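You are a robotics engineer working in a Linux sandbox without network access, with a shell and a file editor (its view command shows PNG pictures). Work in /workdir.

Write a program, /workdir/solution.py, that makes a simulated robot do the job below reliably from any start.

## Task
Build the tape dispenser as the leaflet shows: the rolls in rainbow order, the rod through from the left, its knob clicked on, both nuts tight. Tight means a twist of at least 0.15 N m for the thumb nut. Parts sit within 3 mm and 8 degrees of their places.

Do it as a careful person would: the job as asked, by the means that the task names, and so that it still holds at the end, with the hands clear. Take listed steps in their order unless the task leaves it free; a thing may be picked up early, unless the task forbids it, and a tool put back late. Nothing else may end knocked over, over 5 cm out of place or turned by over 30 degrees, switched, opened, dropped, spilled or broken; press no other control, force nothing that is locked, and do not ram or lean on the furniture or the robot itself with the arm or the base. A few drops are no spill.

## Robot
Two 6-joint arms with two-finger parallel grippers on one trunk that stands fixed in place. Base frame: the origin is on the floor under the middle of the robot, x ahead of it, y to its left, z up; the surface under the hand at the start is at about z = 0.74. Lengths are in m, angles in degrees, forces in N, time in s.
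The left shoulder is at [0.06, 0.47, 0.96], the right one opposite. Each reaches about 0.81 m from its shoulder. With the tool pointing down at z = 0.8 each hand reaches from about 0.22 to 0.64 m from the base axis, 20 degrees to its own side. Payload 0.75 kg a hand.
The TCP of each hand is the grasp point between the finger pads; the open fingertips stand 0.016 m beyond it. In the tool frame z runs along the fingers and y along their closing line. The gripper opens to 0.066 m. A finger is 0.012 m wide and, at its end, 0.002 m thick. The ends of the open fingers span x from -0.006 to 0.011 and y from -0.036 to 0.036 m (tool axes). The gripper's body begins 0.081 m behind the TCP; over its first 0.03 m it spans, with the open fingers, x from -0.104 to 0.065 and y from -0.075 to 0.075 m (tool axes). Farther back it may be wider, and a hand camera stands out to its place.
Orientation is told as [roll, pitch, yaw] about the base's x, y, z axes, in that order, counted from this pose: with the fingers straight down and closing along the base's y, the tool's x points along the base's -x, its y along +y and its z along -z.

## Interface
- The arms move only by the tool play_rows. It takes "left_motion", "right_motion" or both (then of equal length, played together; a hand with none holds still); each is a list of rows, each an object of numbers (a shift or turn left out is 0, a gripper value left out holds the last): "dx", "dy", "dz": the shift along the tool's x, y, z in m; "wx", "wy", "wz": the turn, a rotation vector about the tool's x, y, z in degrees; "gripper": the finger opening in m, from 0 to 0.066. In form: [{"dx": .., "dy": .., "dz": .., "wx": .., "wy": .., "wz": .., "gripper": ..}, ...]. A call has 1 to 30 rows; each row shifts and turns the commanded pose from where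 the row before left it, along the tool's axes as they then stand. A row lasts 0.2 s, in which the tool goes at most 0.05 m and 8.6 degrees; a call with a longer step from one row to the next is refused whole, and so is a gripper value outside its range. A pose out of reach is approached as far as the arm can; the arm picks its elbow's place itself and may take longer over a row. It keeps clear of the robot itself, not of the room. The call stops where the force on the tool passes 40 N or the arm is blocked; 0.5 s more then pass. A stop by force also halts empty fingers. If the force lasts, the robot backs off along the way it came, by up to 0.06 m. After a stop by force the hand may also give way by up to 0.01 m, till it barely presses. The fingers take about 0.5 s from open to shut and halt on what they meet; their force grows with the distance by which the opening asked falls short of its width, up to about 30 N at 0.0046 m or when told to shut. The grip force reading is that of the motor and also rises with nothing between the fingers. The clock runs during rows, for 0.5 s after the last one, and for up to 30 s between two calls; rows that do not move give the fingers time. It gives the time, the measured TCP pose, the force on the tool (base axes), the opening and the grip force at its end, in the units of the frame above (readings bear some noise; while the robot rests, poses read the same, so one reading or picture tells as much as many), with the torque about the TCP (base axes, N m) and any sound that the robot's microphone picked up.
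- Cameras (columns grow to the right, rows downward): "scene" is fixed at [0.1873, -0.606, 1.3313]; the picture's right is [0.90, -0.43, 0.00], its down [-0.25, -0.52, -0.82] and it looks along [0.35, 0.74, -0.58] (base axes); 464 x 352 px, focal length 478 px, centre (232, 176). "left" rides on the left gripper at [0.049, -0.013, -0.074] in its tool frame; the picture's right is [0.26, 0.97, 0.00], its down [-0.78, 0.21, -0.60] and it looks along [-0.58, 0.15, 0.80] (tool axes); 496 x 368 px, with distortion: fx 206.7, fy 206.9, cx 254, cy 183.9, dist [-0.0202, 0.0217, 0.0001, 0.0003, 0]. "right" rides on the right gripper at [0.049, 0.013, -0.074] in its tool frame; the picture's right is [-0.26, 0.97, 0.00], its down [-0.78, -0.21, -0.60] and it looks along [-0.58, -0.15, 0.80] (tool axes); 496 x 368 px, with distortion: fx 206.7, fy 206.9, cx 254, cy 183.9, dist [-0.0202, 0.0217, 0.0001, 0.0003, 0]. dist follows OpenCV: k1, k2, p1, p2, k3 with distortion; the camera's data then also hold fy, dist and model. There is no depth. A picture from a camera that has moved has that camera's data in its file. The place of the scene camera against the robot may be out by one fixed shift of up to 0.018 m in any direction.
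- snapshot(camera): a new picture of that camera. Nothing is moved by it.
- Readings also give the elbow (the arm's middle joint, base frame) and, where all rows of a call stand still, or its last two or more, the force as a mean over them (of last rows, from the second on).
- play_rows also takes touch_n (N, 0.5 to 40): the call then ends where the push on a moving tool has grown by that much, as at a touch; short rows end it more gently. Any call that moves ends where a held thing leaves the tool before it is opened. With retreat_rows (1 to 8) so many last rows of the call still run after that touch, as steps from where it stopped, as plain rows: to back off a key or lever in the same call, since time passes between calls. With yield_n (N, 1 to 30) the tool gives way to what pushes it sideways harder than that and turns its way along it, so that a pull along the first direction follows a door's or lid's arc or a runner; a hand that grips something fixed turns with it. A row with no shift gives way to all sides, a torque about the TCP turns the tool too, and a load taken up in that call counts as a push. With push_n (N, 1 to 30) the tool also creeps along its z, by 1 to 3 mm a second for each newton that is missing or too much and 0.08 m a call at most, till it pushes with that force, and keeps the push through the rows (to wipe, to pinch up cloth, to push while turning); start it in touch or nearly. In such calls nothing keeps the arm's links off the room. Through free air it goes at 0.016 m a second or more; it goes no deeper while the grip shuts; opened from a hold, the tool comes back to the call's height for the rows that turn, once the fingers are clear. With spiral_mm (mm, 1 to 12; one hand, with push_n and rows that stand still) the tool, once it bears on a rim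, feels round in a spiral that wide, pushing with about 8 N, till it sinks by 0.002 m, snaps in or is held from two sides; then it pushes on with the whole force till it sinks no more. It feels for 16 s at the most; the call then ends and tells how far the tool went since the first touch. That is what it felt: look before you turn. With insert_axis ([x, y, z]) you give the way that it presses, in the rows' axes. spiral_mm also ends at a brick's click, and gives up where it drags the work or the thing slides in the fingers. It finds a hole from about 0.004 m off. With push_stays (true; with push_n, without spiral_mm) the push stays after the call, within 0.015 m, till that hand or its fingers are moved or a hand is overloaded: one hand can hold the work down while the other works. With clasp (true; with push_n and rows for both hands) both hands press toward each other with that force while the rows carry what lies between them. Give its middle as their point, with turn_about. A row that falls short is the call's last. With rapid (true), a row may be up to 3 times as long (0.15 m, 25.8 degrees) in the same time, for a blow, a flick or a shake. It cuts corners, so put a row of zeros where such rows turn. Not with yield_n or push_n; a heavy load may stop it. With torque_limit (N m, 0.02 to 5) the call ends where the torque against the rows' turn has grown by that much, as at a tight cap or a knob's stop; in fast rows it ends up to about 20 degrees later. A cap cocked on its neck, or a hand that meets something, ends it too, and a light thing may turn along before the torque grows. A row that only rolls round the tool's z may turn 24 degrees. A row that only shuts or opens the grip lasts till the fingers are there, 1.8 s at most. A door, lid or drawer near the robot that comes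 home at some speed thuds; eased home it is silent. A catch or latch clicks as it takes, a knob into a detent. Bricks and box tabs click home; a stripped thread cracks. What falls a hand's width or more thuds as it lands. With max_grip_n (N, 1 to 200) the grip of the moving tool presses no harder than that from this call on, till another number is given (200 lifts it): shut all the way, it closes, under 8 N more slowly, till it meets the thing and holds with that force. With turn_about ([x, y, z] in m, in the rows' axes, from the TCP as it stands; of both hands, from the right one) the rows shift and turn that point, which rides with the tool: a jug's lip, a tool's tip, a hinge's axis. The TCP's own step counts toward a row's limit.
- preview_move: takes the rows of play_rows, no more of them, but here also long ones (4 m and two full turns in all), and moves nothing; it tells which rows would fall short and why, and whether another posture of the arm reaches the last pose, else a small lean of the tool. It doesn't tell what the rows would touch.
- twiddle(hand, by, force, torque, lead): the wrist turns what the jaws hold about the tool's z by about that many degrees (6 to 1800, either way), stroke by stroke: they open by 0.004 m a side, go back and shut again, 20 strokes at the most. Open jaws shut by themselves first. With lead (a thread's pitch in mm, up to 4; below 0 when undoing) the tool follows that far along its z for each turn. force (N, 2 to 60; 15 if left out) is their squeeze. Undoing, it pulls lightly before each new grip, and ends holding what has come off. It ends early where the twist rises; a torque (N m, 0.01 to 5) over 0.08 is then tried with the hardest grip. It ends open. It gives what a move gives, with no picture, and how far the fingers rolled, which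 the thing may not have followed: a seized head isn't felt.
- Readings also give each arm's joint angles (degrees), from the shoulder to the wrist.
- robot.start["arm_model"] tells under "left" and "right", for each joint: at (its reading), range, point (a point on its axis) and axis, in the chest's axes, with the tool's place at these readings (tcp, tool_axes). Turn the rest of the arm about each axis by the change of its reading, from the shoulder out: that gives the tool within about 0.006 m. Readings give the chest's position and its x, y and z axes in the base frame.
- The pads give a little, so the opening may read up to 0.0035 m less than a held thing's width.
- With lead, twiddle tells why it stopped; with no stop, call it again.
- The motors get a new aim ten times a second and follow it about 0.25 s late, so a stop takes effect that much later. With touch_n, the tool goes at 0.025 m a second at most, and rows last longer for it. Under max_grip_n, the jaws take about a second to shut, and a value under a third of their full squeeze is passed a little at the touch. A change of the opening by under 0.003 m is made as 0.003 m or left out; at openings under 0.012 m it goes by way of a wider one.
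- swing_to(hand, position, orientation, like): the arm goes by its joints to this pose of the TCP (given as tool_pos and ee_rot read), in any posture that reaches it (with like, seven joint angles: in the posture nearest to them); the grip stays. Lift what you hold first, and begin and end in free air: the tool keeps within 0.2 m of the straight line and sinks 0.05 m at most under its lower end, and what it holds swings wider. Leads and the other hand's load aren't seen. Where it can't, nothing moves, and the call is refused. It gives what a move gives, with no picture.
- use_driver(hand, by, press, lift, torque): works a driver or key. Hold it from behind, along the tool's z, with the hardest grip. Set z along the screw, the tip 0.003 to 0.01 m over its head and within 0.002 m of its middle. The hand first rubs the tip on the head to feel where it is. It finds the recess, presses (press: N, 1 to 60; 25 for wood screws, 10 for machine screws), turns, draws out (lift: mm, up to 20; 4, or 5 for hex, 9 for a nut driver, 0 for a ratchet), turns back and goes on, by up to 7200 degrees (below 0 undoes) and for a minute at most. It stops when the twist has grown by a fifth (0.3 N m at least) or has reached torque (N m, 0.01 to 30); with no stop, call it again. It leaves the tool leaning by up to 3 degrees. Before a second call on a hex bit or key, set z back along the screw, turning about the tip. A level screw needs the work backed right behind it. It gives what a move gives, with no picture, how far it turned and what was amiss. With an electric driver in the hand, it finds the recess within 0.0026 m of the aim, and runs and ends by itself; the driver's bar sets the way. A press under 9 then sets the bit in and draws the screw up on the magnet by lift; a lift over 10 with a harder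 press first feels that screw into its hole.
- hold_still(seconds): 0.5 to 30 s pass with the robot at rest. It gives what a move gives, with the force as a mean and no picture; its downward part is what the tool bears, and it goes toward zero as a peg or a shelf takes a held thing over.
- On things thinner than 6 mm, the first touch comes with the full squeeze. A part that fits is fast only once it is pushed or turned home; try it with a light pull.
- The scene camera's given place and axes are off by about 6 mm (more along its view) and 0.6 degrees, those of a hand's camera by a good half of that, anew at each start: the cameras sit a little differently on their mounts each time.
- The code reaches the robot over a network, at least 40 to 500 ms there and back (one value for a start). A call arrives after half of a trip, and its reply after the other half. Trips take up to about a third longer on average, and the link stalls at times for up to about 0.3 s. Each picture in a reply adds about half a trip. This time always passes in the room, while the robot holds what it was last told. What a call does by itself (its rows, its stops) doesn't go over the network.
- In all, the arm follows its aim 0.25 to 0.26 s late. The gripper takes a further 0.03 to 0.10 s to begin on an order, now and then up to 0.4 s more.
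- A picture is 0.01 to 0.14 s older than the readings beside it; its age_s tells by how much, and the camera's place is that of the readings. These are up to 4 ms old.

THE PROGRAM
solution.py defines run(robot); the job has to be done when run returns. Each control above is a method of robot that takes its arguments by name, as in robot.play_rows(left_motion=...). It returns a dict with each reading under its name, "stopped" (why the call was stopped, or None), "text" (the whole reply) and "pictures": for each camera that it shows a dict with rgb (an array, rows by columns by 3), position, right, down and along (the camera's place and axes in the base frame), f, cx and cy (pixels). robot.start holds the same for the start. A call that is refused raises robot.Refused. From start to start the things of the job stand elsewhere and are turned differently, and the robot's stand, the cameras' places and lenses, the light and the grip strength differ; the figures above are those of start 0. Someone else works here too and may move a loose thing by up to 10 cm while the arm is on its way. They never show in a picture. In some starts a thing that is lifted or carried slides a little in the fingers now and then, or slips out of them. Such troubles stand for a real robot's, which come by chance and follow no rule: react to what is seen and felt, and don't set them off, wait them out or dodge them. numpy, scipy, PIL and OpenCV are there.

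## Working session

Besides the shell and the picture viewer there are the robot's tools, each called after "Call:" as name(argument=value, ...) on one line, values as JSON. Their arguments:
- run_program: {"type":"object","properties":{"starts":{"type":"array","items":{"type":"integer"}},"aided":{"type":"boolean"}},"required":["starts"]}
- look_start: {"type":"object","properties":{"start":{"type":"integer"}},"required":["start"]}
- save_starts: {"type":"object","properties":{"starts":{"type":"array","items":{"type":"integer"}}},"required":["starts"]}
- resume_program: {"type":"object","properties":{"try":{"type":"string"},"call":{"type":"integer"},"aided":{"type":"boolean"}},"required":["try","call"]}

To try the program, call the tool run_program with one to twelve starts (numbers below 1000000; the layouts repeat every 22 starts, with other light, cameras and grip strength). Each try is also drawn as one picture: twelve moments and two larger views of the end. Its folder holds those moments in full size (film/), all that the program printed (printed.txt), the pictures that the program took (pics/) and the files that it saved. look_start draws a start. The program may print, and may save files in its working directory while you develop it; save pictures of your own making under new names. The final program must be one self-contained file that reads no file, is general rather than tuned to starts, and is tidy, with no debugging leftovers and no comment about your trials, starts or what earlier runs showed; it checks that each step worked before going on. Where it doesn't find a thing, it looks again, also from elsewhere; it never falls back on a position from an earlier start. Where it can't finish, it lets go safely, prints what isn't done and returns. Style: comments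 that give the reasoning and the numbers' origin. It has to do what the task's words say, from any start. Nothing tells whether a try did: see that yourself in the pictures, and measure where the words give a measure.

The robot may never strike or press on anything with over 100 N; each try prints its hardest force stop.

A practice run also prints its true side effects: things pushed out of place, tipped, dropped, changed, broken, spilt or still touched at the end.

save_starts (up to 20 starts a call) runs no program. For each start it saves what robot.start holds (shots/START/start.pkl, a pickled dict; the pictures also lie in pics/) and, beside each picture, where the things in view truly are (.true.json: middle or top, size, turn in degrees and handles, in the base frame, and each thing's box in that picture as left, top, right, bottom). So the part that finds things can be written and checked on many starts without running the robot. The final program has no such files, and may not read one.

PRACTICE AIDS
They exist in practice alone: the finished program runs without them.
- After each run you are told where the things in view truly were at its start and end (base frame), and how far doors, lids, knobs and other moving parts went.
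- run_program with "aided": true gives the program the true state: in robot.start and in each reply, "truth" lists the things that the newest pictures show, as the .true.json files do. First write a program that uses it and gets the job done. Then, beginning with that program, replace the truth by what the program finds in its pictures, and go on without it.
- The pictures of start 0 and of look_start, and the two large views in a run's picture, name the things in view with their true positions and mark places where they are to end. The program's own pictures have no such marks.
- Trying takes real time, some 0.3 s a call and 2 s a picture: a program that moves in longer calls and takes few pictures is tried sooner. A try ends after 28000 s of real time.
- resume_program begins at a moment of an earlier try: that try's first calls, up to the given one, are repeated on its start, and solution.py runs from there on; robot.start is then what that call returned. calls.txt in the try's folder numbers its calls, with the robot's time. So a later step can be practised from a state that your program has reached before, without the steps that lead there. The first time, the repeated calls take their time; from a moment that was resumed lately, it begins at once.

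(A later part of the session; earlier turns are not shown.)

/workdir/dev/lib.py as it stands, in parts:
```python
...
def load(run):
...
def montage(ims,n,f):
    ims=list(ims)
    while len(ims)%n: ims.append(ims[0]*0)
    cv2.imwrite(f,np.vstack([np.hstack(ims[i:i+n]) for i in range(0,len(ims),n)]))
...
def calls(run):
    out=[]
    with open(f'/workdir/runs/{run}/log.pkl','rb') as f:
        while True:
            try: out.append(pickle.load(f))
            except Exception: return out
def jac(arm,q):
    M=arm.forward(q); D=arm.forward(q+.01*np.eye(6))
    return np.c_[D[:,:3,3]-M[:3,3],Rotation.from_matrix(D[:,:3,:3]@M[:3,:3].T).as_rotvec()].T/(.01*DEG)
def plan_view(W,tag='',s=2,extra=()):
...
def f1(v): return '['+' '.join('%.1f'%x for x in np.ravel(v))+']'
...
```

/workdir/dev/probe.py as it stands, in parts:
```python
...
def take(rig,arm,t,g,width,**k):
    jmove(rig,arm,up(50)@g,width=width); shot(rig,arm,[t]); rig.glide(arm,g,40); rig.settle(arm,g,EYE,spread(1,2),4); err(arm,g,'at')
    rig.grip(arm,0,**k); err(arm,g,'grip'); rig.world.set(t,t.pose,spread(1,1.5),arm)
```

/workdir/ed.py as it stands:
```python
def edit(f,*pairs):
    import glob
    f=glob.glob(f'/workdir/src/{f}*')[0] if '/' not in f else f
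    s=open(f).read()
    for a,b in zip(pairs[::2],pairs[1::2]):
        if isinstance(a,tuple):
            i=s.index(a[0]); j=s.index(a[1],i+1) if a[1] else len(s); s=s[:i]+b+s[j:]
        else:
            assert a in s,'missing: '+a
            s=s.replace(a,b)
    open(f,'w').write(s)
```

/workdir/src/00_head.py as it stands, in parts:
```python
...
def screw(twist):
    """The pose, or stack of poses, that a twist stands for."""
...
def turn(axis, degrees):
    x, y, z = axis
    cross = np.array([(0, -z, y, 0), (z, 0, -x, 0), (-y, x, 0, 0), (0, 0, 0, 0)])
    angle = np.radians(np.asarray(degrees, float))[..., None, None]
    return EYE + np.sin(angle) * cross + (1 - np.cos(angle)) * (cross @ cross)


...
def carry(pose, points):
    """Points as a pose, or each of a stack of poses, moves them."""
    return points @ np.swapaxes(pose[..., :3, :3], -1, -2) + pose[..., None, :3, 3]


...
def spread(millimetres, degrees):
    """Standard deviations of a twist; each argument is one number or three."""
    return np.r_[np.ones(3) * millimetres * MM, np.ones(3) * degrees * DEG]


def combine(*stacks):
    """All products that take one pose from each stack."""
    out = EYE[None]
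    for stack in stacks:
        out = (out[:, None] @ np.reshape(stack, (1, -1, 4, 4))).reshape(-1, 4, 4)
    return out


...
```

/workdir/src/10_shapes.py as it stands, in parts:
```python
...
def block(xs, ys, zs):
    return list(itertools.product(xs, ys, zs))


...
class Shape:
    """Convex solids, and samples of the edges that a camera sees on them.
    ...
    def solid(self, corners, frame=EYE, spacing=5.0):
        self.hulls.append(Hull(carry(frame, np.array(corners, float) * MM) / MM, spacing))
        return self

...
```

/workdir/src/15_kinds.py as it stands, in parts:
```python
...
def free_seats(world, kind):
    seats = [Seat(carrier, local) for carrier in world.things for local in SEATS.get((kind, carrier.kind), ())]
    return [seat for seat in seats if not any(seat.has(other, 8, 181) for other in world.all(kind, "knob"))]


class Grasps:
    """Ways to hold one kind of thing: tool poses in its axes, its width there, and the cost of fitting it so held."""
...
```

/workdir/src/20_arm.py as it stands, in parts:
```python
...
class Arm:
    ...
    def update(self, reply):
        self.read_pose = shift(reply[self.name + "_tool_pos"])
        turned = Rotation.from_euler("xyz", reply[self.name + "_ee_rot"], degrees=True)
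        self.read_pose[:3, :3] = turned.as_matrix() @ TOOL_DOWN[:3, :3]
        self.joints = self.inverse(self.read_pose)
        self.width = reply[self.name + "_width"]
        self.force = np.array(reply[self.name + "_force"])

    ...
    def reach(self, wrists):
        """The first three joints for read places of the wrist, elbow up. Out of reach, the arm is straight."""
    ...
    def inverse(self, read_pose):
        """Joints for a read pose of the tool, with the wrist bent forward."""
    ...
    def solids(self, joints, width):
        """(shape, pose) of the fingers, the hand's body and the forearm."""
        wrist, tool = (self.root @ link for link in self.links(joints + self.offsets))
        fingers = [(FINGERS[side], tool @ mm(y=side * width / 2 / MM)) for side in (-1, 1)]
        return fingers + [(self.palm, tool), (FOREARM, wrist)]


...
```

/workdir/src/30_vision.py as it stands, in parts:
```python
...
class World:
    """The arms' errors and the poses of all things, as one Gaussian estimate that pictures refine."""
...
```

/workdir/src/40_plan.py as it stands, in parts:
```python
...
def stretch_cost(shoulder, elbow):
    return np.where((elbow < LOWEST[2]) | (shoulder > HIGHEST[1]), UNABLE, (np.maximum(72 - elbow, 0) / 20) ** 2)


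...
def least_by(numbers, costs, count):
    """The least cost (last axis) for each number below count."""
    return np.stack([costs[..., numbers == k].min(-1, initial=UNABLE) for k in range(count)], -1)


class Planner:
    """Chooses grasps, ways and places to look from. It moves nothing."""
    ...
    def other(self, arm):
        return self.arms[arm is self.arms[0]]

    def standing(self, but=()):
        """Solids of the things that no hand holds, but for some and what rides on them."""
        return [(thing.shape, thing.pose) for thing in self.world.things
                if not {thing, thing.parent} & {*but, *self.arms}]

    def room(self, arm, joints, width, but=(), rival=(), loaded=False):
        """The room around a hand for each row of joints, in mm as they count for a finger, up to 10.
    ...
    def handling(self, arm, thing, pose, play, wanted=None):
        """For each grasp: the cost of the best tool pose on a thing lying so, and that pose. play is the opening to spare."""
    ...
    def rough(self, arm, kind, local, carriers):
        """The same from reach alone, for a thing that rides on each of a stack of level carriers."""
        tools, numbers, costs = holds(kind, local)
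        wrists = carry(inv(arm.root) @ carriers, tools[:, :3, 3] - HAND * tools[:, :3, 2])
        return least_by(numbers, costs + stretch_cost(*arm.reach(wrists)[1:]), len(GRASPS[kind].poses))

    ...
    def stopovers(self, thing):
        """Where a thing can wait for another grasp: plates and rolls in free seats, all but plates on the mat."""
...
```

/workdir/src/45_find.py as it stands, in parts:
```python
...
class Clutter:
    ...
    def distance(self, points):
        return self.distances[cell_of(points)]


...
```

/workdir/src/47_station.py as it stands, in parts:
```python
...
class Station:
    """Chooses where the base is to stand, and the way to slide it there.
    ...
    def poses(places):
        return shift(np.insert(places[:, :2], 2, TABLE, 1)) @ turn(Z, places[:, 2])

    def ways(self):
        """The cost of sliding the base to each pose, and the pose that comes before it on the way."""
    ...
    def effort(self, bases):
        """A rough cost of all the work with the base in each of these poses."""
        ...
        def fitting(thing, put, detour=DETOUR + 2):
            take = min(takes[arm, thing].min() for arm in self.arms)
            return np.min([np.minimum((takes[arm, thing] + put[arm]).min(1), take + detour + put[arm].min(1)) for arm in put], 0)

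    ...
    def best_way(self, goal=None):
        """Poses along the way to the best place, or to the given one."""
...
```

```bash
cd /workdir
python - <<'EOF'
from ed import edit
edit('10','FOREARM = Shape().solid(block((-35, 35), (-45, 45), (-310, 20)), spacing=30)','''FOREARM = Shape().solid(block((-35, 35), (-45, 45), (-310, 20)), spacing=30)

# The beam that carries the arms stands over the table's near edge. This is its upper front edge,
# with 8 mm added, as the robot holds its arms that far off it.
BEAM_X, BEAM_Z = 185.0, 842.0
BEAM = Shape().solid(block((-100, BEAM_X), (-380, 380), (700, BEAM_Z)), spacing=10)''')
edit('40','''        solids, obstacles = arm.solids(joints, width), self.standing(but)''','''        solids, obstacles = arm.solids(joints, width), self.standing(but) + [(BEAM, EYE)]''',
('        wrists = carry(inv(arm.root) @ carriers','    def transfer'),'''        wrists = carry(inv(arm.root) @ carriers, tools[:, :3, 3] - HAND * tools[:, :3, 2])
        costs = costs + stretch_cost(*arm.reach(wrists)[1:])
        # How far the low parts of the hand reach back toward the beam depends on the carrier's heading alone.
        hand = np.hstack([carry(tools, np.vstack([hull.corners for hull in arm.palm.hulls])),
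                          carry(tools, mm(0, (-40, 40), -45)[:, :3, 3])])
        headings, which = np.unique(carriers[:, 0, :3], axis=0, return_inverse=True)
        back = np.where(hand[..., 2:] + carriers[0, 2, 3] < BEAM_Z * MM, hand @ headings.T, 0).min(1).T[which]
        costs = costs + UNABLE * (carriers[:, :1, 3] + back < (BEAM_X + 10) * MM)
        return least_by(numbers, costs, len(GRASPS[kind].poses))

''','self.rough(arm, thing.kind, place.pose, EYE) for','self.rough(arm, thing.kind, place.pose, EYE[None])[0] for')
edit('47','''            self.room[part], self.margin[part] = (each.distance(points).min(1) / MM for each in (others, self.world.clutter))
''','''            self.room[part], self.margin[part] = (each.distance(points).min(1) / MM for each in (others, self.world.clutter))
            self.room[part] = np.minimum(self.room[part], points[..., 0].min(1) / MM - BEAM_X + 15)
''',
'''        total += sum(fitting(bar,''','''        E = self.E = {'rolls': total.copy()}
        total += sum(fitting(bar,''',
'''        for kind in PLATES:
            plates''','''        E['bar'] = total - sum(E.values())
        for kind in PLATES:
            plates''',
'''        # The rod and the knob are pressed''','''        E['plates'] = total - sum(E.values())
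        # The rod and the knob are pressed''',
'''        for wrists in np.swapaxes''','''        E['rod'] = total - sum(E.values())
        for wrists in np.swapaxes''',
'''        # The rod passes over''','''        E['nuts'] = total - sum(E.values())
        # The rod passes over''')
EOF
cat > tmp/s2.py <<'EOF'
import sys; sys.path.insert(0,'/workdir/dev')
from lib import *
ims=[]
for s in map(int,sys.argv[1:]):
    W,P=pickle.load(open(f'tmp/f{s}.pkl','rb')); pl=Planner(W); S=Station(pl)
    costs,_=S.ways(); able=np.flatnonzero(np.isfinite(costs)&(S.room>10)&(S.margin>4)); able=np.r_[S.start,W.random.permutation(able)[:6000]]
    E=[]
    for part in np.array_split(able,4):
        t=S.effort(S.poses(S.places[part])); e=S.E; e['rod']=e['rod']+t-sum(e.values()); E.append(np.array([e[k] for k in('rolls','plates','rod','bar','nuts')]).T)
    E=np.vstack(E); out=[]; b=SHAPES['base']; ex=[]
    for nm,w,c in(('all',[1,1,1,1,1],(0,255,0)),('load',[1,1,0,0,0],(0,255,255)),('rest',[0,0,1,1,1],(255,0,255))):
        k=(E@w).argmin(); p=S.places[able[k]]; out.append('%s %3d %4d %4d %s'%(nm,p[0]*1e3,p[1]*1e3,p[2],np.minimum(E[k],99).astype(int)))
        M=S.poses(p[None])[0]; ex+=[(b,M,c)]+[(SHAPES['rod'],M@mm(-200,24),c)]*(nm!='load')
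    print(s,len(able),'|'.join(out),flush=True); ims.append(plan_view(W,str(s),1.2,ex))
montage(ims,6,'tmp/a.png')
EOF
python tmp/s2.py $(seq 0 21)
```

```text
0 6001 all 285   95  266 [  1   0  10   0   0]|load 285   95  266 [  1   0  10   0   0]|rest 285  -14  -83 [  2   4  10   0   0]
1 6001 all 285  -61  243 [ 8  7  8  2  0]|load 265  148  253 [  5   0  18  99   0]|rest 295  -61 -106 [ 8  8  7  2  0]
2 6001 all 279   67  -90 [  5   0   7  11   0]|load 259   37   89 [  4   0  21   4   0]|rest 319 -152  -90 [ 21  16   7   4   0]
3 6001 all 302  -37 -120 [ 6  3  8  3  0]|load 252   72  -90 [  4   0   8  99   0]|rest 322  -97  -90 [ 10  16   8   3   0]
4 6001 all 287 -153 -118 [ 16  11   6   5   0]|load 287 -123   -8 [  5   3  99  11   0]|rest 317 -173  -88 [ 20  21   6   5   0]
5 6001 all 254  133   90 [ 10   0  21   0   0]|load 254  153  -99 [  6   0  13  99   0]|rest 314 -126  -79 [ 17  31  13   0   0]
6 6001 all 352  -48  -94 [ 34  14  12   2   0]|load 282  -18    5 [ 30   0  99   4   0]|rest 372  -78  -64 [ 41  30  12   2   0]
7 6001 all 301  -75  239 [  8   5  14   2   0]|load 371  -35  369 [  6   1  99   9   2]|rest 331  -85  -70 [  9  13  14   2   0]
8 5723 all 386 -224  -63 [ 18   2   8   0   0]|load 366 -194 -303 [ 13   2  99   0   0]|rest 386 -224  -63 [ 18   2   8   0   0]
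9 6001 all 370   -8 -117 [ 4  2  9  2  0]|load 360    1   42 [  3   0  99   8  99]|rest 410   -8  -77 [  8  11   9   2   0]
10 6001 all 274   10 -108 [  3   1  36  29   0]|load 294   -9   41 [  3   1  99  30   2]|rest 294  -59  241 [  6   4  36  30   0]
11 6001 all 296   35  -79 [  8   1  14   3   0]|load 276  -34 -289 [  7   1  99   3   0]|rest 306  -94  -79 [ 10   6  14   3   0]
12 6001 all 282  -46  -92 [  9   2  10  30   0]|load 292  -46   47 [  8   1  99  30   0]|rest 322 -116  -72 [ 14   5  10  30   0]
13 6001 all 278  100  -94 [ 4  0  8  3  0]|load 278  100  -94 [ 4  0  8  3  0]|rest 288  -69  255 [ 7  7  8  2  0]
14 6001 all 293  -72  254 [  6  10  10   3   0]|load 323  -52    4 [  4   1  99  10   0]|rest 293  -82  -75 [  7  21  10   3   0]
15 6001 all 273 -181 -111 [ 19  13   9  30   0]|load 383 -121   58 [ 11   5  42  30   1]|rest 433 -131  -71 [ 18  18   8  30   0]
16 6001 all 278 -134 -104 [ 15  16  12  30   0]|load 318 -114   15 [ 11   3  99  30   0]|rest 278 -154  -84 [ 17  25  12  30   0]
17 6001 all 281  141  263 [ 5  0  7  0  0]|load 271  131  253 [  5   0  31   0   0]|rest 281  141  263 [ 5  0  7  0  0]
18 6001 all 289   43  -74 [ 5  1  8  2  0]|load 269   83  -84 [  5   0   8  99   0]|rest 309  -96  -94 [  9  13   8   1   0]
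19 4064 all 277  164 -103 [  2   2  16   6   0]|load 257   84  -93 [  2   1   8  99   0]|rest 467 -155  -53 [ 30  23  11   6   0]
20 6001 all 277   98  274 [ 8  1  8  0  0]|load 257   88  264 [  8   1   8  99   0]|rest 277   38  274 [ 9  1  8  0  0]
21 6001 all 268    3  287 [  7   1  11   1   0]|load 248  -16  267 [  5   1  10  99   0]|rest 278  -66  277 [  7   4  10   1   0]
```

View /workdir/tmp/a.png

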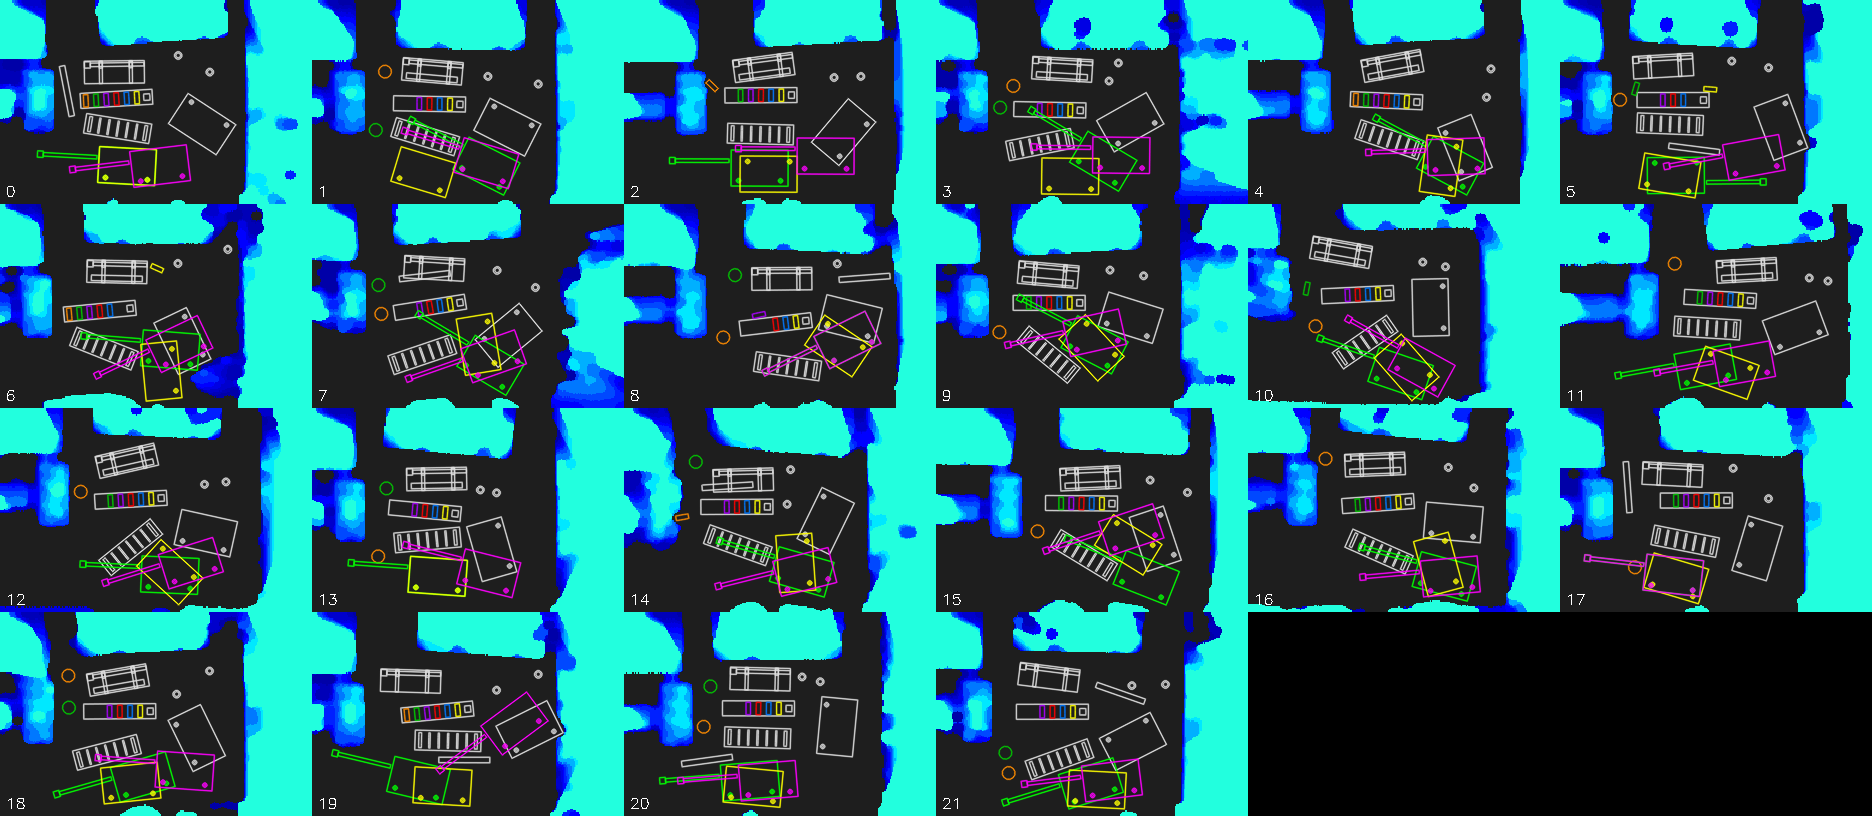

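```bash
cd /workdir && sed -i "/^        E = self.E = /d; /^        E\['/d" src/47_station.py && python - <<'EOF'
from ed import edit
edit('47',
'''        world, planner = self.world, self.planner
        takes = {(arm, thing): np.minimum(planner.handling(arm, thing, thing.pose, PLAY)[0], 30)
                 for arm in self.arms for thing in world.things if thing.kind not in CARRIERS}
''','''        world, planner, takes = self.world, self.planner, self.takes
''',
'''    def effort(self, bases):''','''    @cached_property
    def takes(self):
        """The cost of each grasp on each part as it lies now."""
        return {(arm, thing): np.minimum(self.planner.handling(arm, thing, thing.pose, PLAY)[0], 30)
                for arm in self.arms for thing in self.world.things if thing.kind not in CARRIERS}

    def effort(self, bases):''',
'''        toll += np.min([self.planner.rough(arm, "base", EYE, self.poses(self.places)).min(1) for arm in self.arms], 0)
''','''        for part in np.array_split(np.flatnonzero(toll < UNABLE), 8):
            toll[part] += np.min([self.planner.rough(arm, "base", EYE, self.poses(self.places[part])).min(1) for arm in self.arms], 0)
''',
'[:8000]]','[:6000]]','np.array_split(able, 2)','np.array_split(able, len(able) // 800 + 1)','((0.22, -0.3), (0.56, 0.16))','((0.24, -0.3), (0.54, 0.16))')
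edit('15','''    "bar": Grasps().add(turn(X, (0, 180)), LEANS, 2.5, 18),''','''    "bar": (Grasps().add(EYE, LEANS[5:], 2.5, 18).add(mm(45), LEANS, 2.5, 18, 1)
            .add(combine(mm((0, 45)), turn(X, (-12, 12))), LEANS, 2.5, 18, 3)),''',
'''mm((-13, 13), AXIS_Y - 4, BASE_TOP)''','''mm((-13, 13), AXIS_Y - 3, BASE_TOP)''')
edit('40',('    def transfer(','    def stopovers'),'''    def takes(self, thing):
        return {arm: self.handling(arm, thing, thing.pose, PLAY) for arm in self.arms}

    def puts(self, thing, seat):
        """For each arm that may fill a seat on the base, the cost of doing so with each grasp."""
        # Plates are let go short of their seats and slide home, which leaves the fingers room beside the rolls.
        released, puts = mm(z=4 * (thing.kind in PLATES)) @ seat.pose, {}
        for arm in self.arms:
            puts[arm] = self.handling(arm, thing, released, PLAY / 3)[0] + GRASPS[thing.kind].costs
            if thing.kind == "rod":
                puts[arm] += self.handling(arm, thing, released @ mm(ROD_OUT), 0)[0]
            if thing.kind == "knob":  # the other hand has to back the rod
                rod = self.world.all("rod")[0]
                puts[arm] += (self.handling(self.other(arm), rod, rod.pose, PLAY)[0] + GRASPS["rod"].costs).min()
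        return puts

    def pairing(self, things, seats):
        """Which of some like parts goes to which seat next.

        The hardest pair comes first, while there are still free seats in which to hand it over.
        """
        takes, puts = [self.takes(thing) for thing in things], [self.puts(things[0], seat) for seat in seats]
        costs = np.array([[min(min((take[arm][0] + put[arm]).min() for arm in put),
                               2 * DETOUR + min(take[arm][0].min() for arm in put) + min(each.min() for each in put.values()))
                           for put in puts] for take in takes])
        row, column = max(zip(*linear_sum_assignment(costs)), key=lambda pair: costs[pair] * (costs[pair] < UNABLE))
        return things[row], seats[column]

    def transfer(self, thing, seat):
        """The next carry of a thing toward its seat.

        Returns the whole cost, the arm, the tool's pose on the thing, its width there, and where to put it.
        """
        grasps, takes, puts = GRASPS[thing.kind], self.takes(thing), self.puts(thing, seat)

        def cheapest(onward, place):
            arm = min(onward, key=lambda arm: (takes[arm][0] + onward[arm]).min())
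            costs = takes[arm][0] + onward[arm]
            return costs.min(), arm, takes[arm][1][costs.argmin()], grasps.widths[costs.argmin()], place

        best = cheapest(puts, seat)
        if best[0] < min(take[0].min() for take in takes.values()) + min(put.min() for put in puts.values()) + DETOUR + 1:
            return best
        places, guesses = self.stopovers(thing), []
        for place in places:
            there = {arm: self.rough(arm, thing.kind, place.pose, EYE[None])[0] for arm in self.arms}
            guesses.append(min((takes[arm][0] + there[arm]).min() for arm in takes)
                           + min((there[arm] + puts[arm]).min() for arm in puts) + DETOUR)
        for k in np.argsort(guesses)[:12]:
            if guesses[k] < min(best[0] - 1, UNABLE):
                pose = places[k].pose
                later = min((self.handling(arm, thing, pose, PLAY, puts[arm] < UNABLE)[0] + puts[arm]).min() for arm in puts)
                first = {arm: self.handling(arm, thing, pose, PLAY / 3, takes[arm][0] < UNABLE)[0] + later + DETOUR
                         for arm in takes}
                best = min(best, cheapest(first, places[k]), key=lambda option: option[0])
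        return best

''')
edit('15','''class Seat:''','''ROD_OUT = -192.0  # so far (mm) from its seat, the rod's tip is 10 mm short of the first plate


class Seat:''','''mm(STUDS, STUD_Y, 47.5)}


ROD''','''mm(STUDS, STUD_Y, 47.5)}
ROD''')
edit('30','''        self.local, self.parent = EYE, None
''','''        self.local, self.parent = EYE, None
        self.number = None  # a roll's place in the rainbow
''','''        self.mat = {}  # its colour in each camera
''','''        self.mat = {}  # its colour in each camera
        self.clutter = None
''')
EOF
cat > tmp/d.py <<'EOF'
import sys; sys.path.insert(0,'/workdir/dev')
import lib
from lib import *
import resource
lib.trace=lambda *a:print(f1(a[1]*(1e3,1e3,1)),'%.0f'%a[3],end=' ')
for s in map(int,sys.argv[1:]):
    W,P=pickle.load(open(f'tmp/f{s}.pkl','rb')); pl=Planner(W); t=time.time(); print(s,end=' ')
    base=W.all('base')[0]; base.local=Station(pl).best_way()[-1]; t1=time.time()
    for kind in ('roll','divider','end plate','rod','knob','bar','nut'):
        print(kind[:3],end=':')
        for _ in range(12):
            seats=[x for x in free_seats(W,kind) if x.carrier is base] if _==0 else seats
            things=W.all(kind) if _==0 else things
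            if not things: break
            if kind=='roll': th=things[0]; seat=Seat(base,SEATS['roll','base'][th.number])
            else: th,seat=pl.pairing(things,seats); seats.remove(seat)
            things.remove(th)
            for n in range(3):
                c,arm,tool,w,place=pl.transfer(th,seat); print('%s%.0f%s'%(arm.name[0],c,' ' if place is seat else '>'+(place.carrier.kind[0] if place.carrier else 'm').upper()+'>'),end='')
                W.set(th,place.pose,ANYHOW,place.carrier)
                if place is seat: break
    print('%.0f+%.0fs'%(t1-t,time.time()-t1),resource.getrusage(0).ru_maxrss//1000,flush=True)
EOF
(python tmp/d.py $(seq 0 10) > tmp/d1.txt 2>&1 & python tmp/d.py $(seq 11 21) > tmp/d2.txt 2>&1; wait); cat tmp/d1.txt tmp/d2.txt
```

```text
0 [285.9 145.9 -93.1] 13 rol:l1 l0 l0 l0 l1 l1 div:l3 l3 l3 l3 l3 end:l1 l0 rod:l2 kno:r10 bar:l0 nut:l1000 r1 5+2s 222
1 [285.6 -61.5 243.2] 27 rol:l2 l0 l1 l1 l10 r1000 div:l8 l7 l6 l5 l4 end:r5 l1 rod:l2 kno:r8 bar:l3 nut:r1 r0 5+2s 222
2 [269.2 97.6 -90.2] 20 rol:l0 r3 l1 l0 l2 l1 div:l4 l3 l3 l3 l3 end:r1 l0 rod:l2 kno:r6 bar:l7 nut:r2 r0 5+2s 222
3 [272.1 52.1 -80.7] 18 rol:l0 l0 l0 l1 l6 l6 div:l3 l3 l3 l3 l3 end:l1 l0 rod:l3 kno:r7 bar:l5 nut:r3 r1 5+2s 222
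4 [287.3 -154.0 -118.1] 40 rol:r2 l3 r3 l2 l1000 l8 div:l1000 l1000 l12 r5 r3 end:l4 r0 rod:l3 kno:r5 bar:l6 nut:r0 r0 7+3s 222
5 [264.9 163.4 -99.5] 23 rol:l0 l1 l0 l3 l6 l0 div:l3 l3 l3 l3 l3 end:l1 l0 rod:l2 kno:r10 bar:l3 nut:l1000 r2 6+4s 232
6 [352.8 -48.3 -94.5] 64 rol:l2 l3 l0 l1 l1 r1000 div:r7 l6 l7 l6 l4 end:r8 l0 rod:l2 kno:r1000 bar:l3 nut:r4 r3 6+3s 246
7 [291.9 -75.7 249.4] 30 rol:l2 l1 l0 l2 l17 r1000 div:r9 l8 l7 l6 l5 end:r3 l1 rod:l2 kno:r1001 bar:l2 nut:r2 r0 6+4s 246
8 [396.3 -224.8 -63.8] 31 rol:r1 r0 r0 l8 r1000 r4 div:r4 r3 r3 r3 r3 end:r3 r0 rod:l5 kno:r6 bar:r0 nut:r1 6+2s 246
9 [360.3 -39.0 -117.4] 22 rol:l1 l1 l0 l2 l2 l5 div:l8 l6 l6 l6 l5 end:r2 l1 rod:l2 kno:r9 bar:l2 nut:r3 r1 6+1s 246
10 [274.6 -9.0 -98.8] 73 rol:l1 l0 l1 l1 l1 l7 div:l5 l4 l3 l3 l3 end:r3 l0 rod:l6 kno:r1000 bar:l1000 nut:r4 r1 5+2s 246
11 [296.9 35.3 -79.6] 28 rol:l1 l2 r1 l2 r1 l8 div:r6 l4 r4 l3 l3 end:r0 l0 rod:l1001 kno:r5 bar:r6 nut:r0 r0 5+3s 167
12 [292.3 -86.5 -112.5] 35 rol:l2 l4 l3 l3 l1 r1000 div:r8 r7 r7 l6 l5 end:r2 l1 rod:l3 kno:r9 bar:l13 nut:r1 r0 5+2s 178
13 [278.6 80.5 -84.1] 16 rol:l0 l0 l0 l1 l5 l6 div:l3 l3 l3 l3 l3 end:l1 l0 rod:l2 kno:r7 bar:l5 nut:r2 r1 5+2s 178
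14 [293.2 -72.9 254.0] 29 rol:l2 l1 l0 l2 r1000 l2 div:l8 r8 l6 l5 l4 end:r5 l1 rod:l2 kno:r10 bar:l2 nut:r4 r1 6+2s 178
15 [273.6 -191.2 -101.6] 75 rol:l6 r1000 r2 l3 r3 l1000 div:r16 r15 r4 r3 r3 end:l6 r0 rod:l3 kno:r7 bar:r1000 nut:r1 r0 5+3s 178
16 [298.1 -134.8 -114.9] 53 rol:l4 r3 r7 l10 l1 l9 div:l1000 l9 l9 l8 r4 end:l3 r0 rod:l4 kno:r10 bar:l9 nut:r2 r0 7+2s 178
17 [271.8 131.9 263.4] 14 rol:l0 l3 l0 l2 l1 l4 div:l3 l3 l3 l3 l3 end:l1 l0 rod:l2 kno:r6 bar:l1 nut:l1000 r1 6+2s 226
18 [279.4 23.8 -84.0] 18 rol:l1 l1 l1 l0 l5 l6 div:l3 l3 l3 l3 l3 end:l2 l0 rod:l2 kno:r8 bar:l3 nut:r1 r1 5+2s 226
19 [268.0 164.7 -103.4] 17 rol:l0 l0 l2 l0 l1 l1 div:l5 l3 l3 l3 l3 end:l3 l0 rod:l2 kno:r9 bar:l1 nut:l1000 r2 4+3s 228
20 [277.0 38.9 274.7] 19 rol:l0 l2 l1 l1 l6 l6 div:l5 l3 l3 l3 l3 end:r1 l0 rod:l3 kno:r7 bar:l0 nut:r3 r1 5+2s 228
21 [268.1 -56.8 277.1] 22 rol:l2 l0 l1 l1 l6 l5 div:r6 r6 l4 l3 l3 end:r1 l0 rod:l3 kno:r9 bar:r2 nut:r1 r0 5+2s 228
```

```bash
cd /workdir && sed -i 's/hand @ headings.T, 0)/hand @ headings.T, np.inf)/' src/40_plan.py && (python tmp/d.py $(seq 0 10) > tmp/d1.txt 2>&1 & python tmp/d.py $(seq 11 21) > tmp/d2.txt 2>&1; wait); cat tmp/d1.txt tmp/d2.txt
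```

```text
0 [285.9 145.9 -93.1] 13 rol:l1 l0 l0 l0 l1 l1 div:l3 l3 l3 l3 l3 end:l1 l0 rod:l2 kno:r10 bar:l0 nut:r9>M>l0 r1 6+2s 223
1 [285.6 -61.5 243.2] 27 rol:l2 l0 l1 l1 l10 l10>R>l1 div:l8 l7 l6 l5 l4 end:r5 l1 rod:l2 kno:r8 bar:l3 nut:r1 r0 5+2s 223
2 [269.2 97.6 -90.2] 20 rol:l0 r3 l1 l0 l2 l1 div:l4 l3 l3 l3 l3 end:r1 l0 rod:l2 kno:r6 bar:l7 nut:r2 r0 5+2s 223
3 [272.1 52.1 -80.7] 18 rol:l0 l0 l0 l1 l6 l6 div:l3 l3 l3 l3 l3 end:l1 l0 rod:l3 kno:r7 bar:l5 nut:r3 r1 5+2s 223
4 [287.3 -154.0 -118.1] 40 rol:r2 l3 r3 l2 l9>R>r2 l8 div:l1000 r29>B>r12 l12 r5 r3 end:l4 r0 rod:l3 kno:r5 bar:l6 nut:r0 r0 5+2s 223
5 [264.9 163.4 -99.5] 23 rol:l0 l1 l0 l3 l6 l0 div:l3 l3 l3 l3 l3 end:l1 l0 rod:l2 kno:r10 bar:l3 nut:r8>M>l0 r2 5+2s 232
6 [352.8 -48.3 -94.5] 64 rol:l2 l3 l0 l1 l1 r1000 div:r7 l6 l7 l6 l4 end:r8 l0 rod:l2 kno:l11>M>r1 bar:l3 nut:r4 r3 5+2s 244
7 [291.9 -75.7 249.4] 30 rol:l2 l1 l0 l2 l11>R>l1 l8>R>l1 div:r9 l8 l7 l6 l5 end:r3 l1 rod:l2 kno:l12>M>r1 bar:l2 nut:r2 r0 5+3s 244
8 [396.3 -224.8 -63.8] 31 rol:r1 r0 r0 l8 l9>R>r1 r4 div:r4 r3 r3 r3 r3 end:r3 r0 rod:l5 kno:r6 bar:r0 nut:r1 5+2s 244
9 [360.3 -39.0 -117.4] 22 rol:l1 l1 l0 l2 l2 l5 div:l8 l6 l6 l6 l5 end:r2 l1 rod:l2 kno:r9 bar:l2 nut:r3 r1 5+2s 244
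10 [274.6 -9.0 -98.8] 73 rol:l1 l0 l1 l1 l1 l7 div:l5 l4 l3 l3 l3 end:r3 l0 rod:l6 kno:l15>M>r1 bar:l1000 nut:r4 r1 7+3s 244
11 [296.9 35.3 -79.6] 28 rol:l1 l2 r1 l2 r1 l8 div:r6 l4 r4 l3 l3 end:r0 l0 rod:r10>M>l2 kno:r5 bar:r6 nut:r0 r0 6+3s 167
12 [292.3 -86.5 -112.5] 35 rol:l2 l4 l3 l3 l1 l9>R>l1 div:r8 r7 r7 l6 l5 end:r2 l1 rod:l3 kno:r9 bar:l10>M>l1 nut:r1 r0 5+3s 179
13 [278.6 80.5 -84.1] 16 rol:l0 l0 l0 l1 l5 l6 div:l3 l3 l3 l3 l3 end:l1 l0 rod:l2 kno:r7 bar:l5 nut:r2 r1 6+2s 179
14 [293.2 -72.9 254.0] 29 rol:l2 l1 l0 l2 l10>R>l1 l2 div:l8 r8 l6 l5 l4 end:r5 l1 rod:l2 kno:r10 bar:l2 nut:r4 r1 5+2s 179
15 [273.6 -191.2 -101.6] 75 rol:l6 l8>B>r0 r2 l3 r3 l1000 div:r16 r15 r4 r3 r3 end:l6 r0 rod:l3 kno:r7 bar:l11>M>r1 nut:r1 r0 5+3s 179
16 [298.1 -134.8 -114.9] 53 rol:l4 r3 r7 l6>B>r0 l1 l9 div:l20>B>r9 l9 l9 l8 r4 end:l3 r0 rod:l4 kno:r10 bar:l9 nut:r2 r0 5+2s 179
17 [271.8 131.9 263.4] 14 rol:l0 l3 l0 l2 l1 l4 div:l3 l3 l3 l3 l3 end:l1 l0 rod:l2 kno:r6 bar:l1 nut:r9>M>l1 r1 5+2s 229
18 [279.4 23.8 -84.0] 18 rol:l1 l1 l1 l0 l5 l6 div:l3 l3 l3 l3 l3 end:l2 l0 rod:l2 kno:r8 bar:l3 nut:r1 r1 5+2s 229
19 [268.0 164.7 -103.4] 17 rol:l0 l0 l2 l0 l1 l1 div:l5 l3 l3 l3 l3 end:l3 l0 rod:l2 kno:r9 bar:l1 nut:r6>M>l0 r2 4+3s 232
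20 [277.0 38.9 274.7] 19 rol:l0 l2 l1 l1 l6 l6 div:l5 l3 l3 l3 l3 end:r1 l0 rod:l3 kno:r7 bar:l0 nut:r3 r1 5+2s 232
21 [268.1 -56.8 277.1] 22 rol:l2 l0 l1 l1 l6 l5 div:r6 r6 l4 l3 l3 end:r1 l0 rod:l3 kno:r9 bar:r2 nut:r1 r0 5+2s 232
```

```bash
cd /workdir && cat > tmp/k.py <<'EOF'
import sys; sys.path.insert(0,'/workdir/dev')
from lib import *
W=World(pickle.load(open('shots/0/start.pkl','rb'))); D=[]
for run in sorted(glob.glob('runs/'+sys.argv[1])):
    L=calls(run.split('/')[1])
    for a in W.arms:
        cmd=None; prev=None
        for l in L:
            r=l['r']
            if a.name+'_tool_pos' not in r: continue
            a.update(r); k=l['k']
            if l['name']=='play_rows' and cmd is not None:
                for row in k.get(a.name+'_motion',[]): cmd=cmd@screw(np.array([row.get(x,0) for x in("dx","dy","dz","wx","wy","wz")])*spread(1000,1))
            if cmd is None or r['stopped'] or l['name'] not in('play_rows','hold_still') or 'push_n' in k: cmd=a.read_pose; prev=None; continue
            J=jac(a,a.joints); now=np.r_[J.T@np.r_[a.force,r[a.name+'_wrist_torque']],a.inverse(cmd)-a.joints,a.joints]
            if prev is not None and a.name+'_motion' in k and abs(now-prev)[12:17].max()<5: D.append(now-prev)
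            prev=now
D=np.array(D)
for j in range(6):
    t,e=D[:,j],D[:,6+j]; m=abs(e)>np.percentile(abs(e),80); k=np.median(t[m]/e[m]); print(j,len(D),'Nm/deg %.2f'%k,'Nm/rad %.0f'%(k/DEG),'max e %.1f'%abs(e).max(),'corr %.2f'%np.corrcoef(t,e)[0,1])
EOF
python tmp/k.py '0[01][019]_*'; grep -h "sound" runs/0*/out.txt | sort | uniq -c | sort -rn | head -5; grep -ho "'stopped': '[^']*'" runs/0*/out.txt | sort | uniq -c | sort -rn | head
```

```text
0 415 Nm/deg -1.50 Nm/rad -86 max e 0.8 corr -0.31
1 415 Nm/deg -2.31 Nm/rad -133 max e 3.4 corr -0.78
2 415 Nm/deg -5.45 Nm/rad -312 max e 1.3 corr -0.52
3 415 Nm/deg -0.24 Nm/rad -14 max e 1.1 corr -0.26
4 415 Nm/deg -1.69 Nm/rad -97 max e 1.4 corr -0.23
5 415 Nm/deg -0.02 Nm/rad -1 max e 1.2 corr -0.21
      1 'stopped': 'the jaws are shut, and hold nothing'
      1 'stopped': 'the grip shut on nothing'
      1 'stopped': 'the arm has no room for the strokes'
      1 'stopped': 'stopped in row 16 (left hand): the force on the tool passed its limit at 40 N (the readings are from after the stop); the commanded pose is now the measured one'
```

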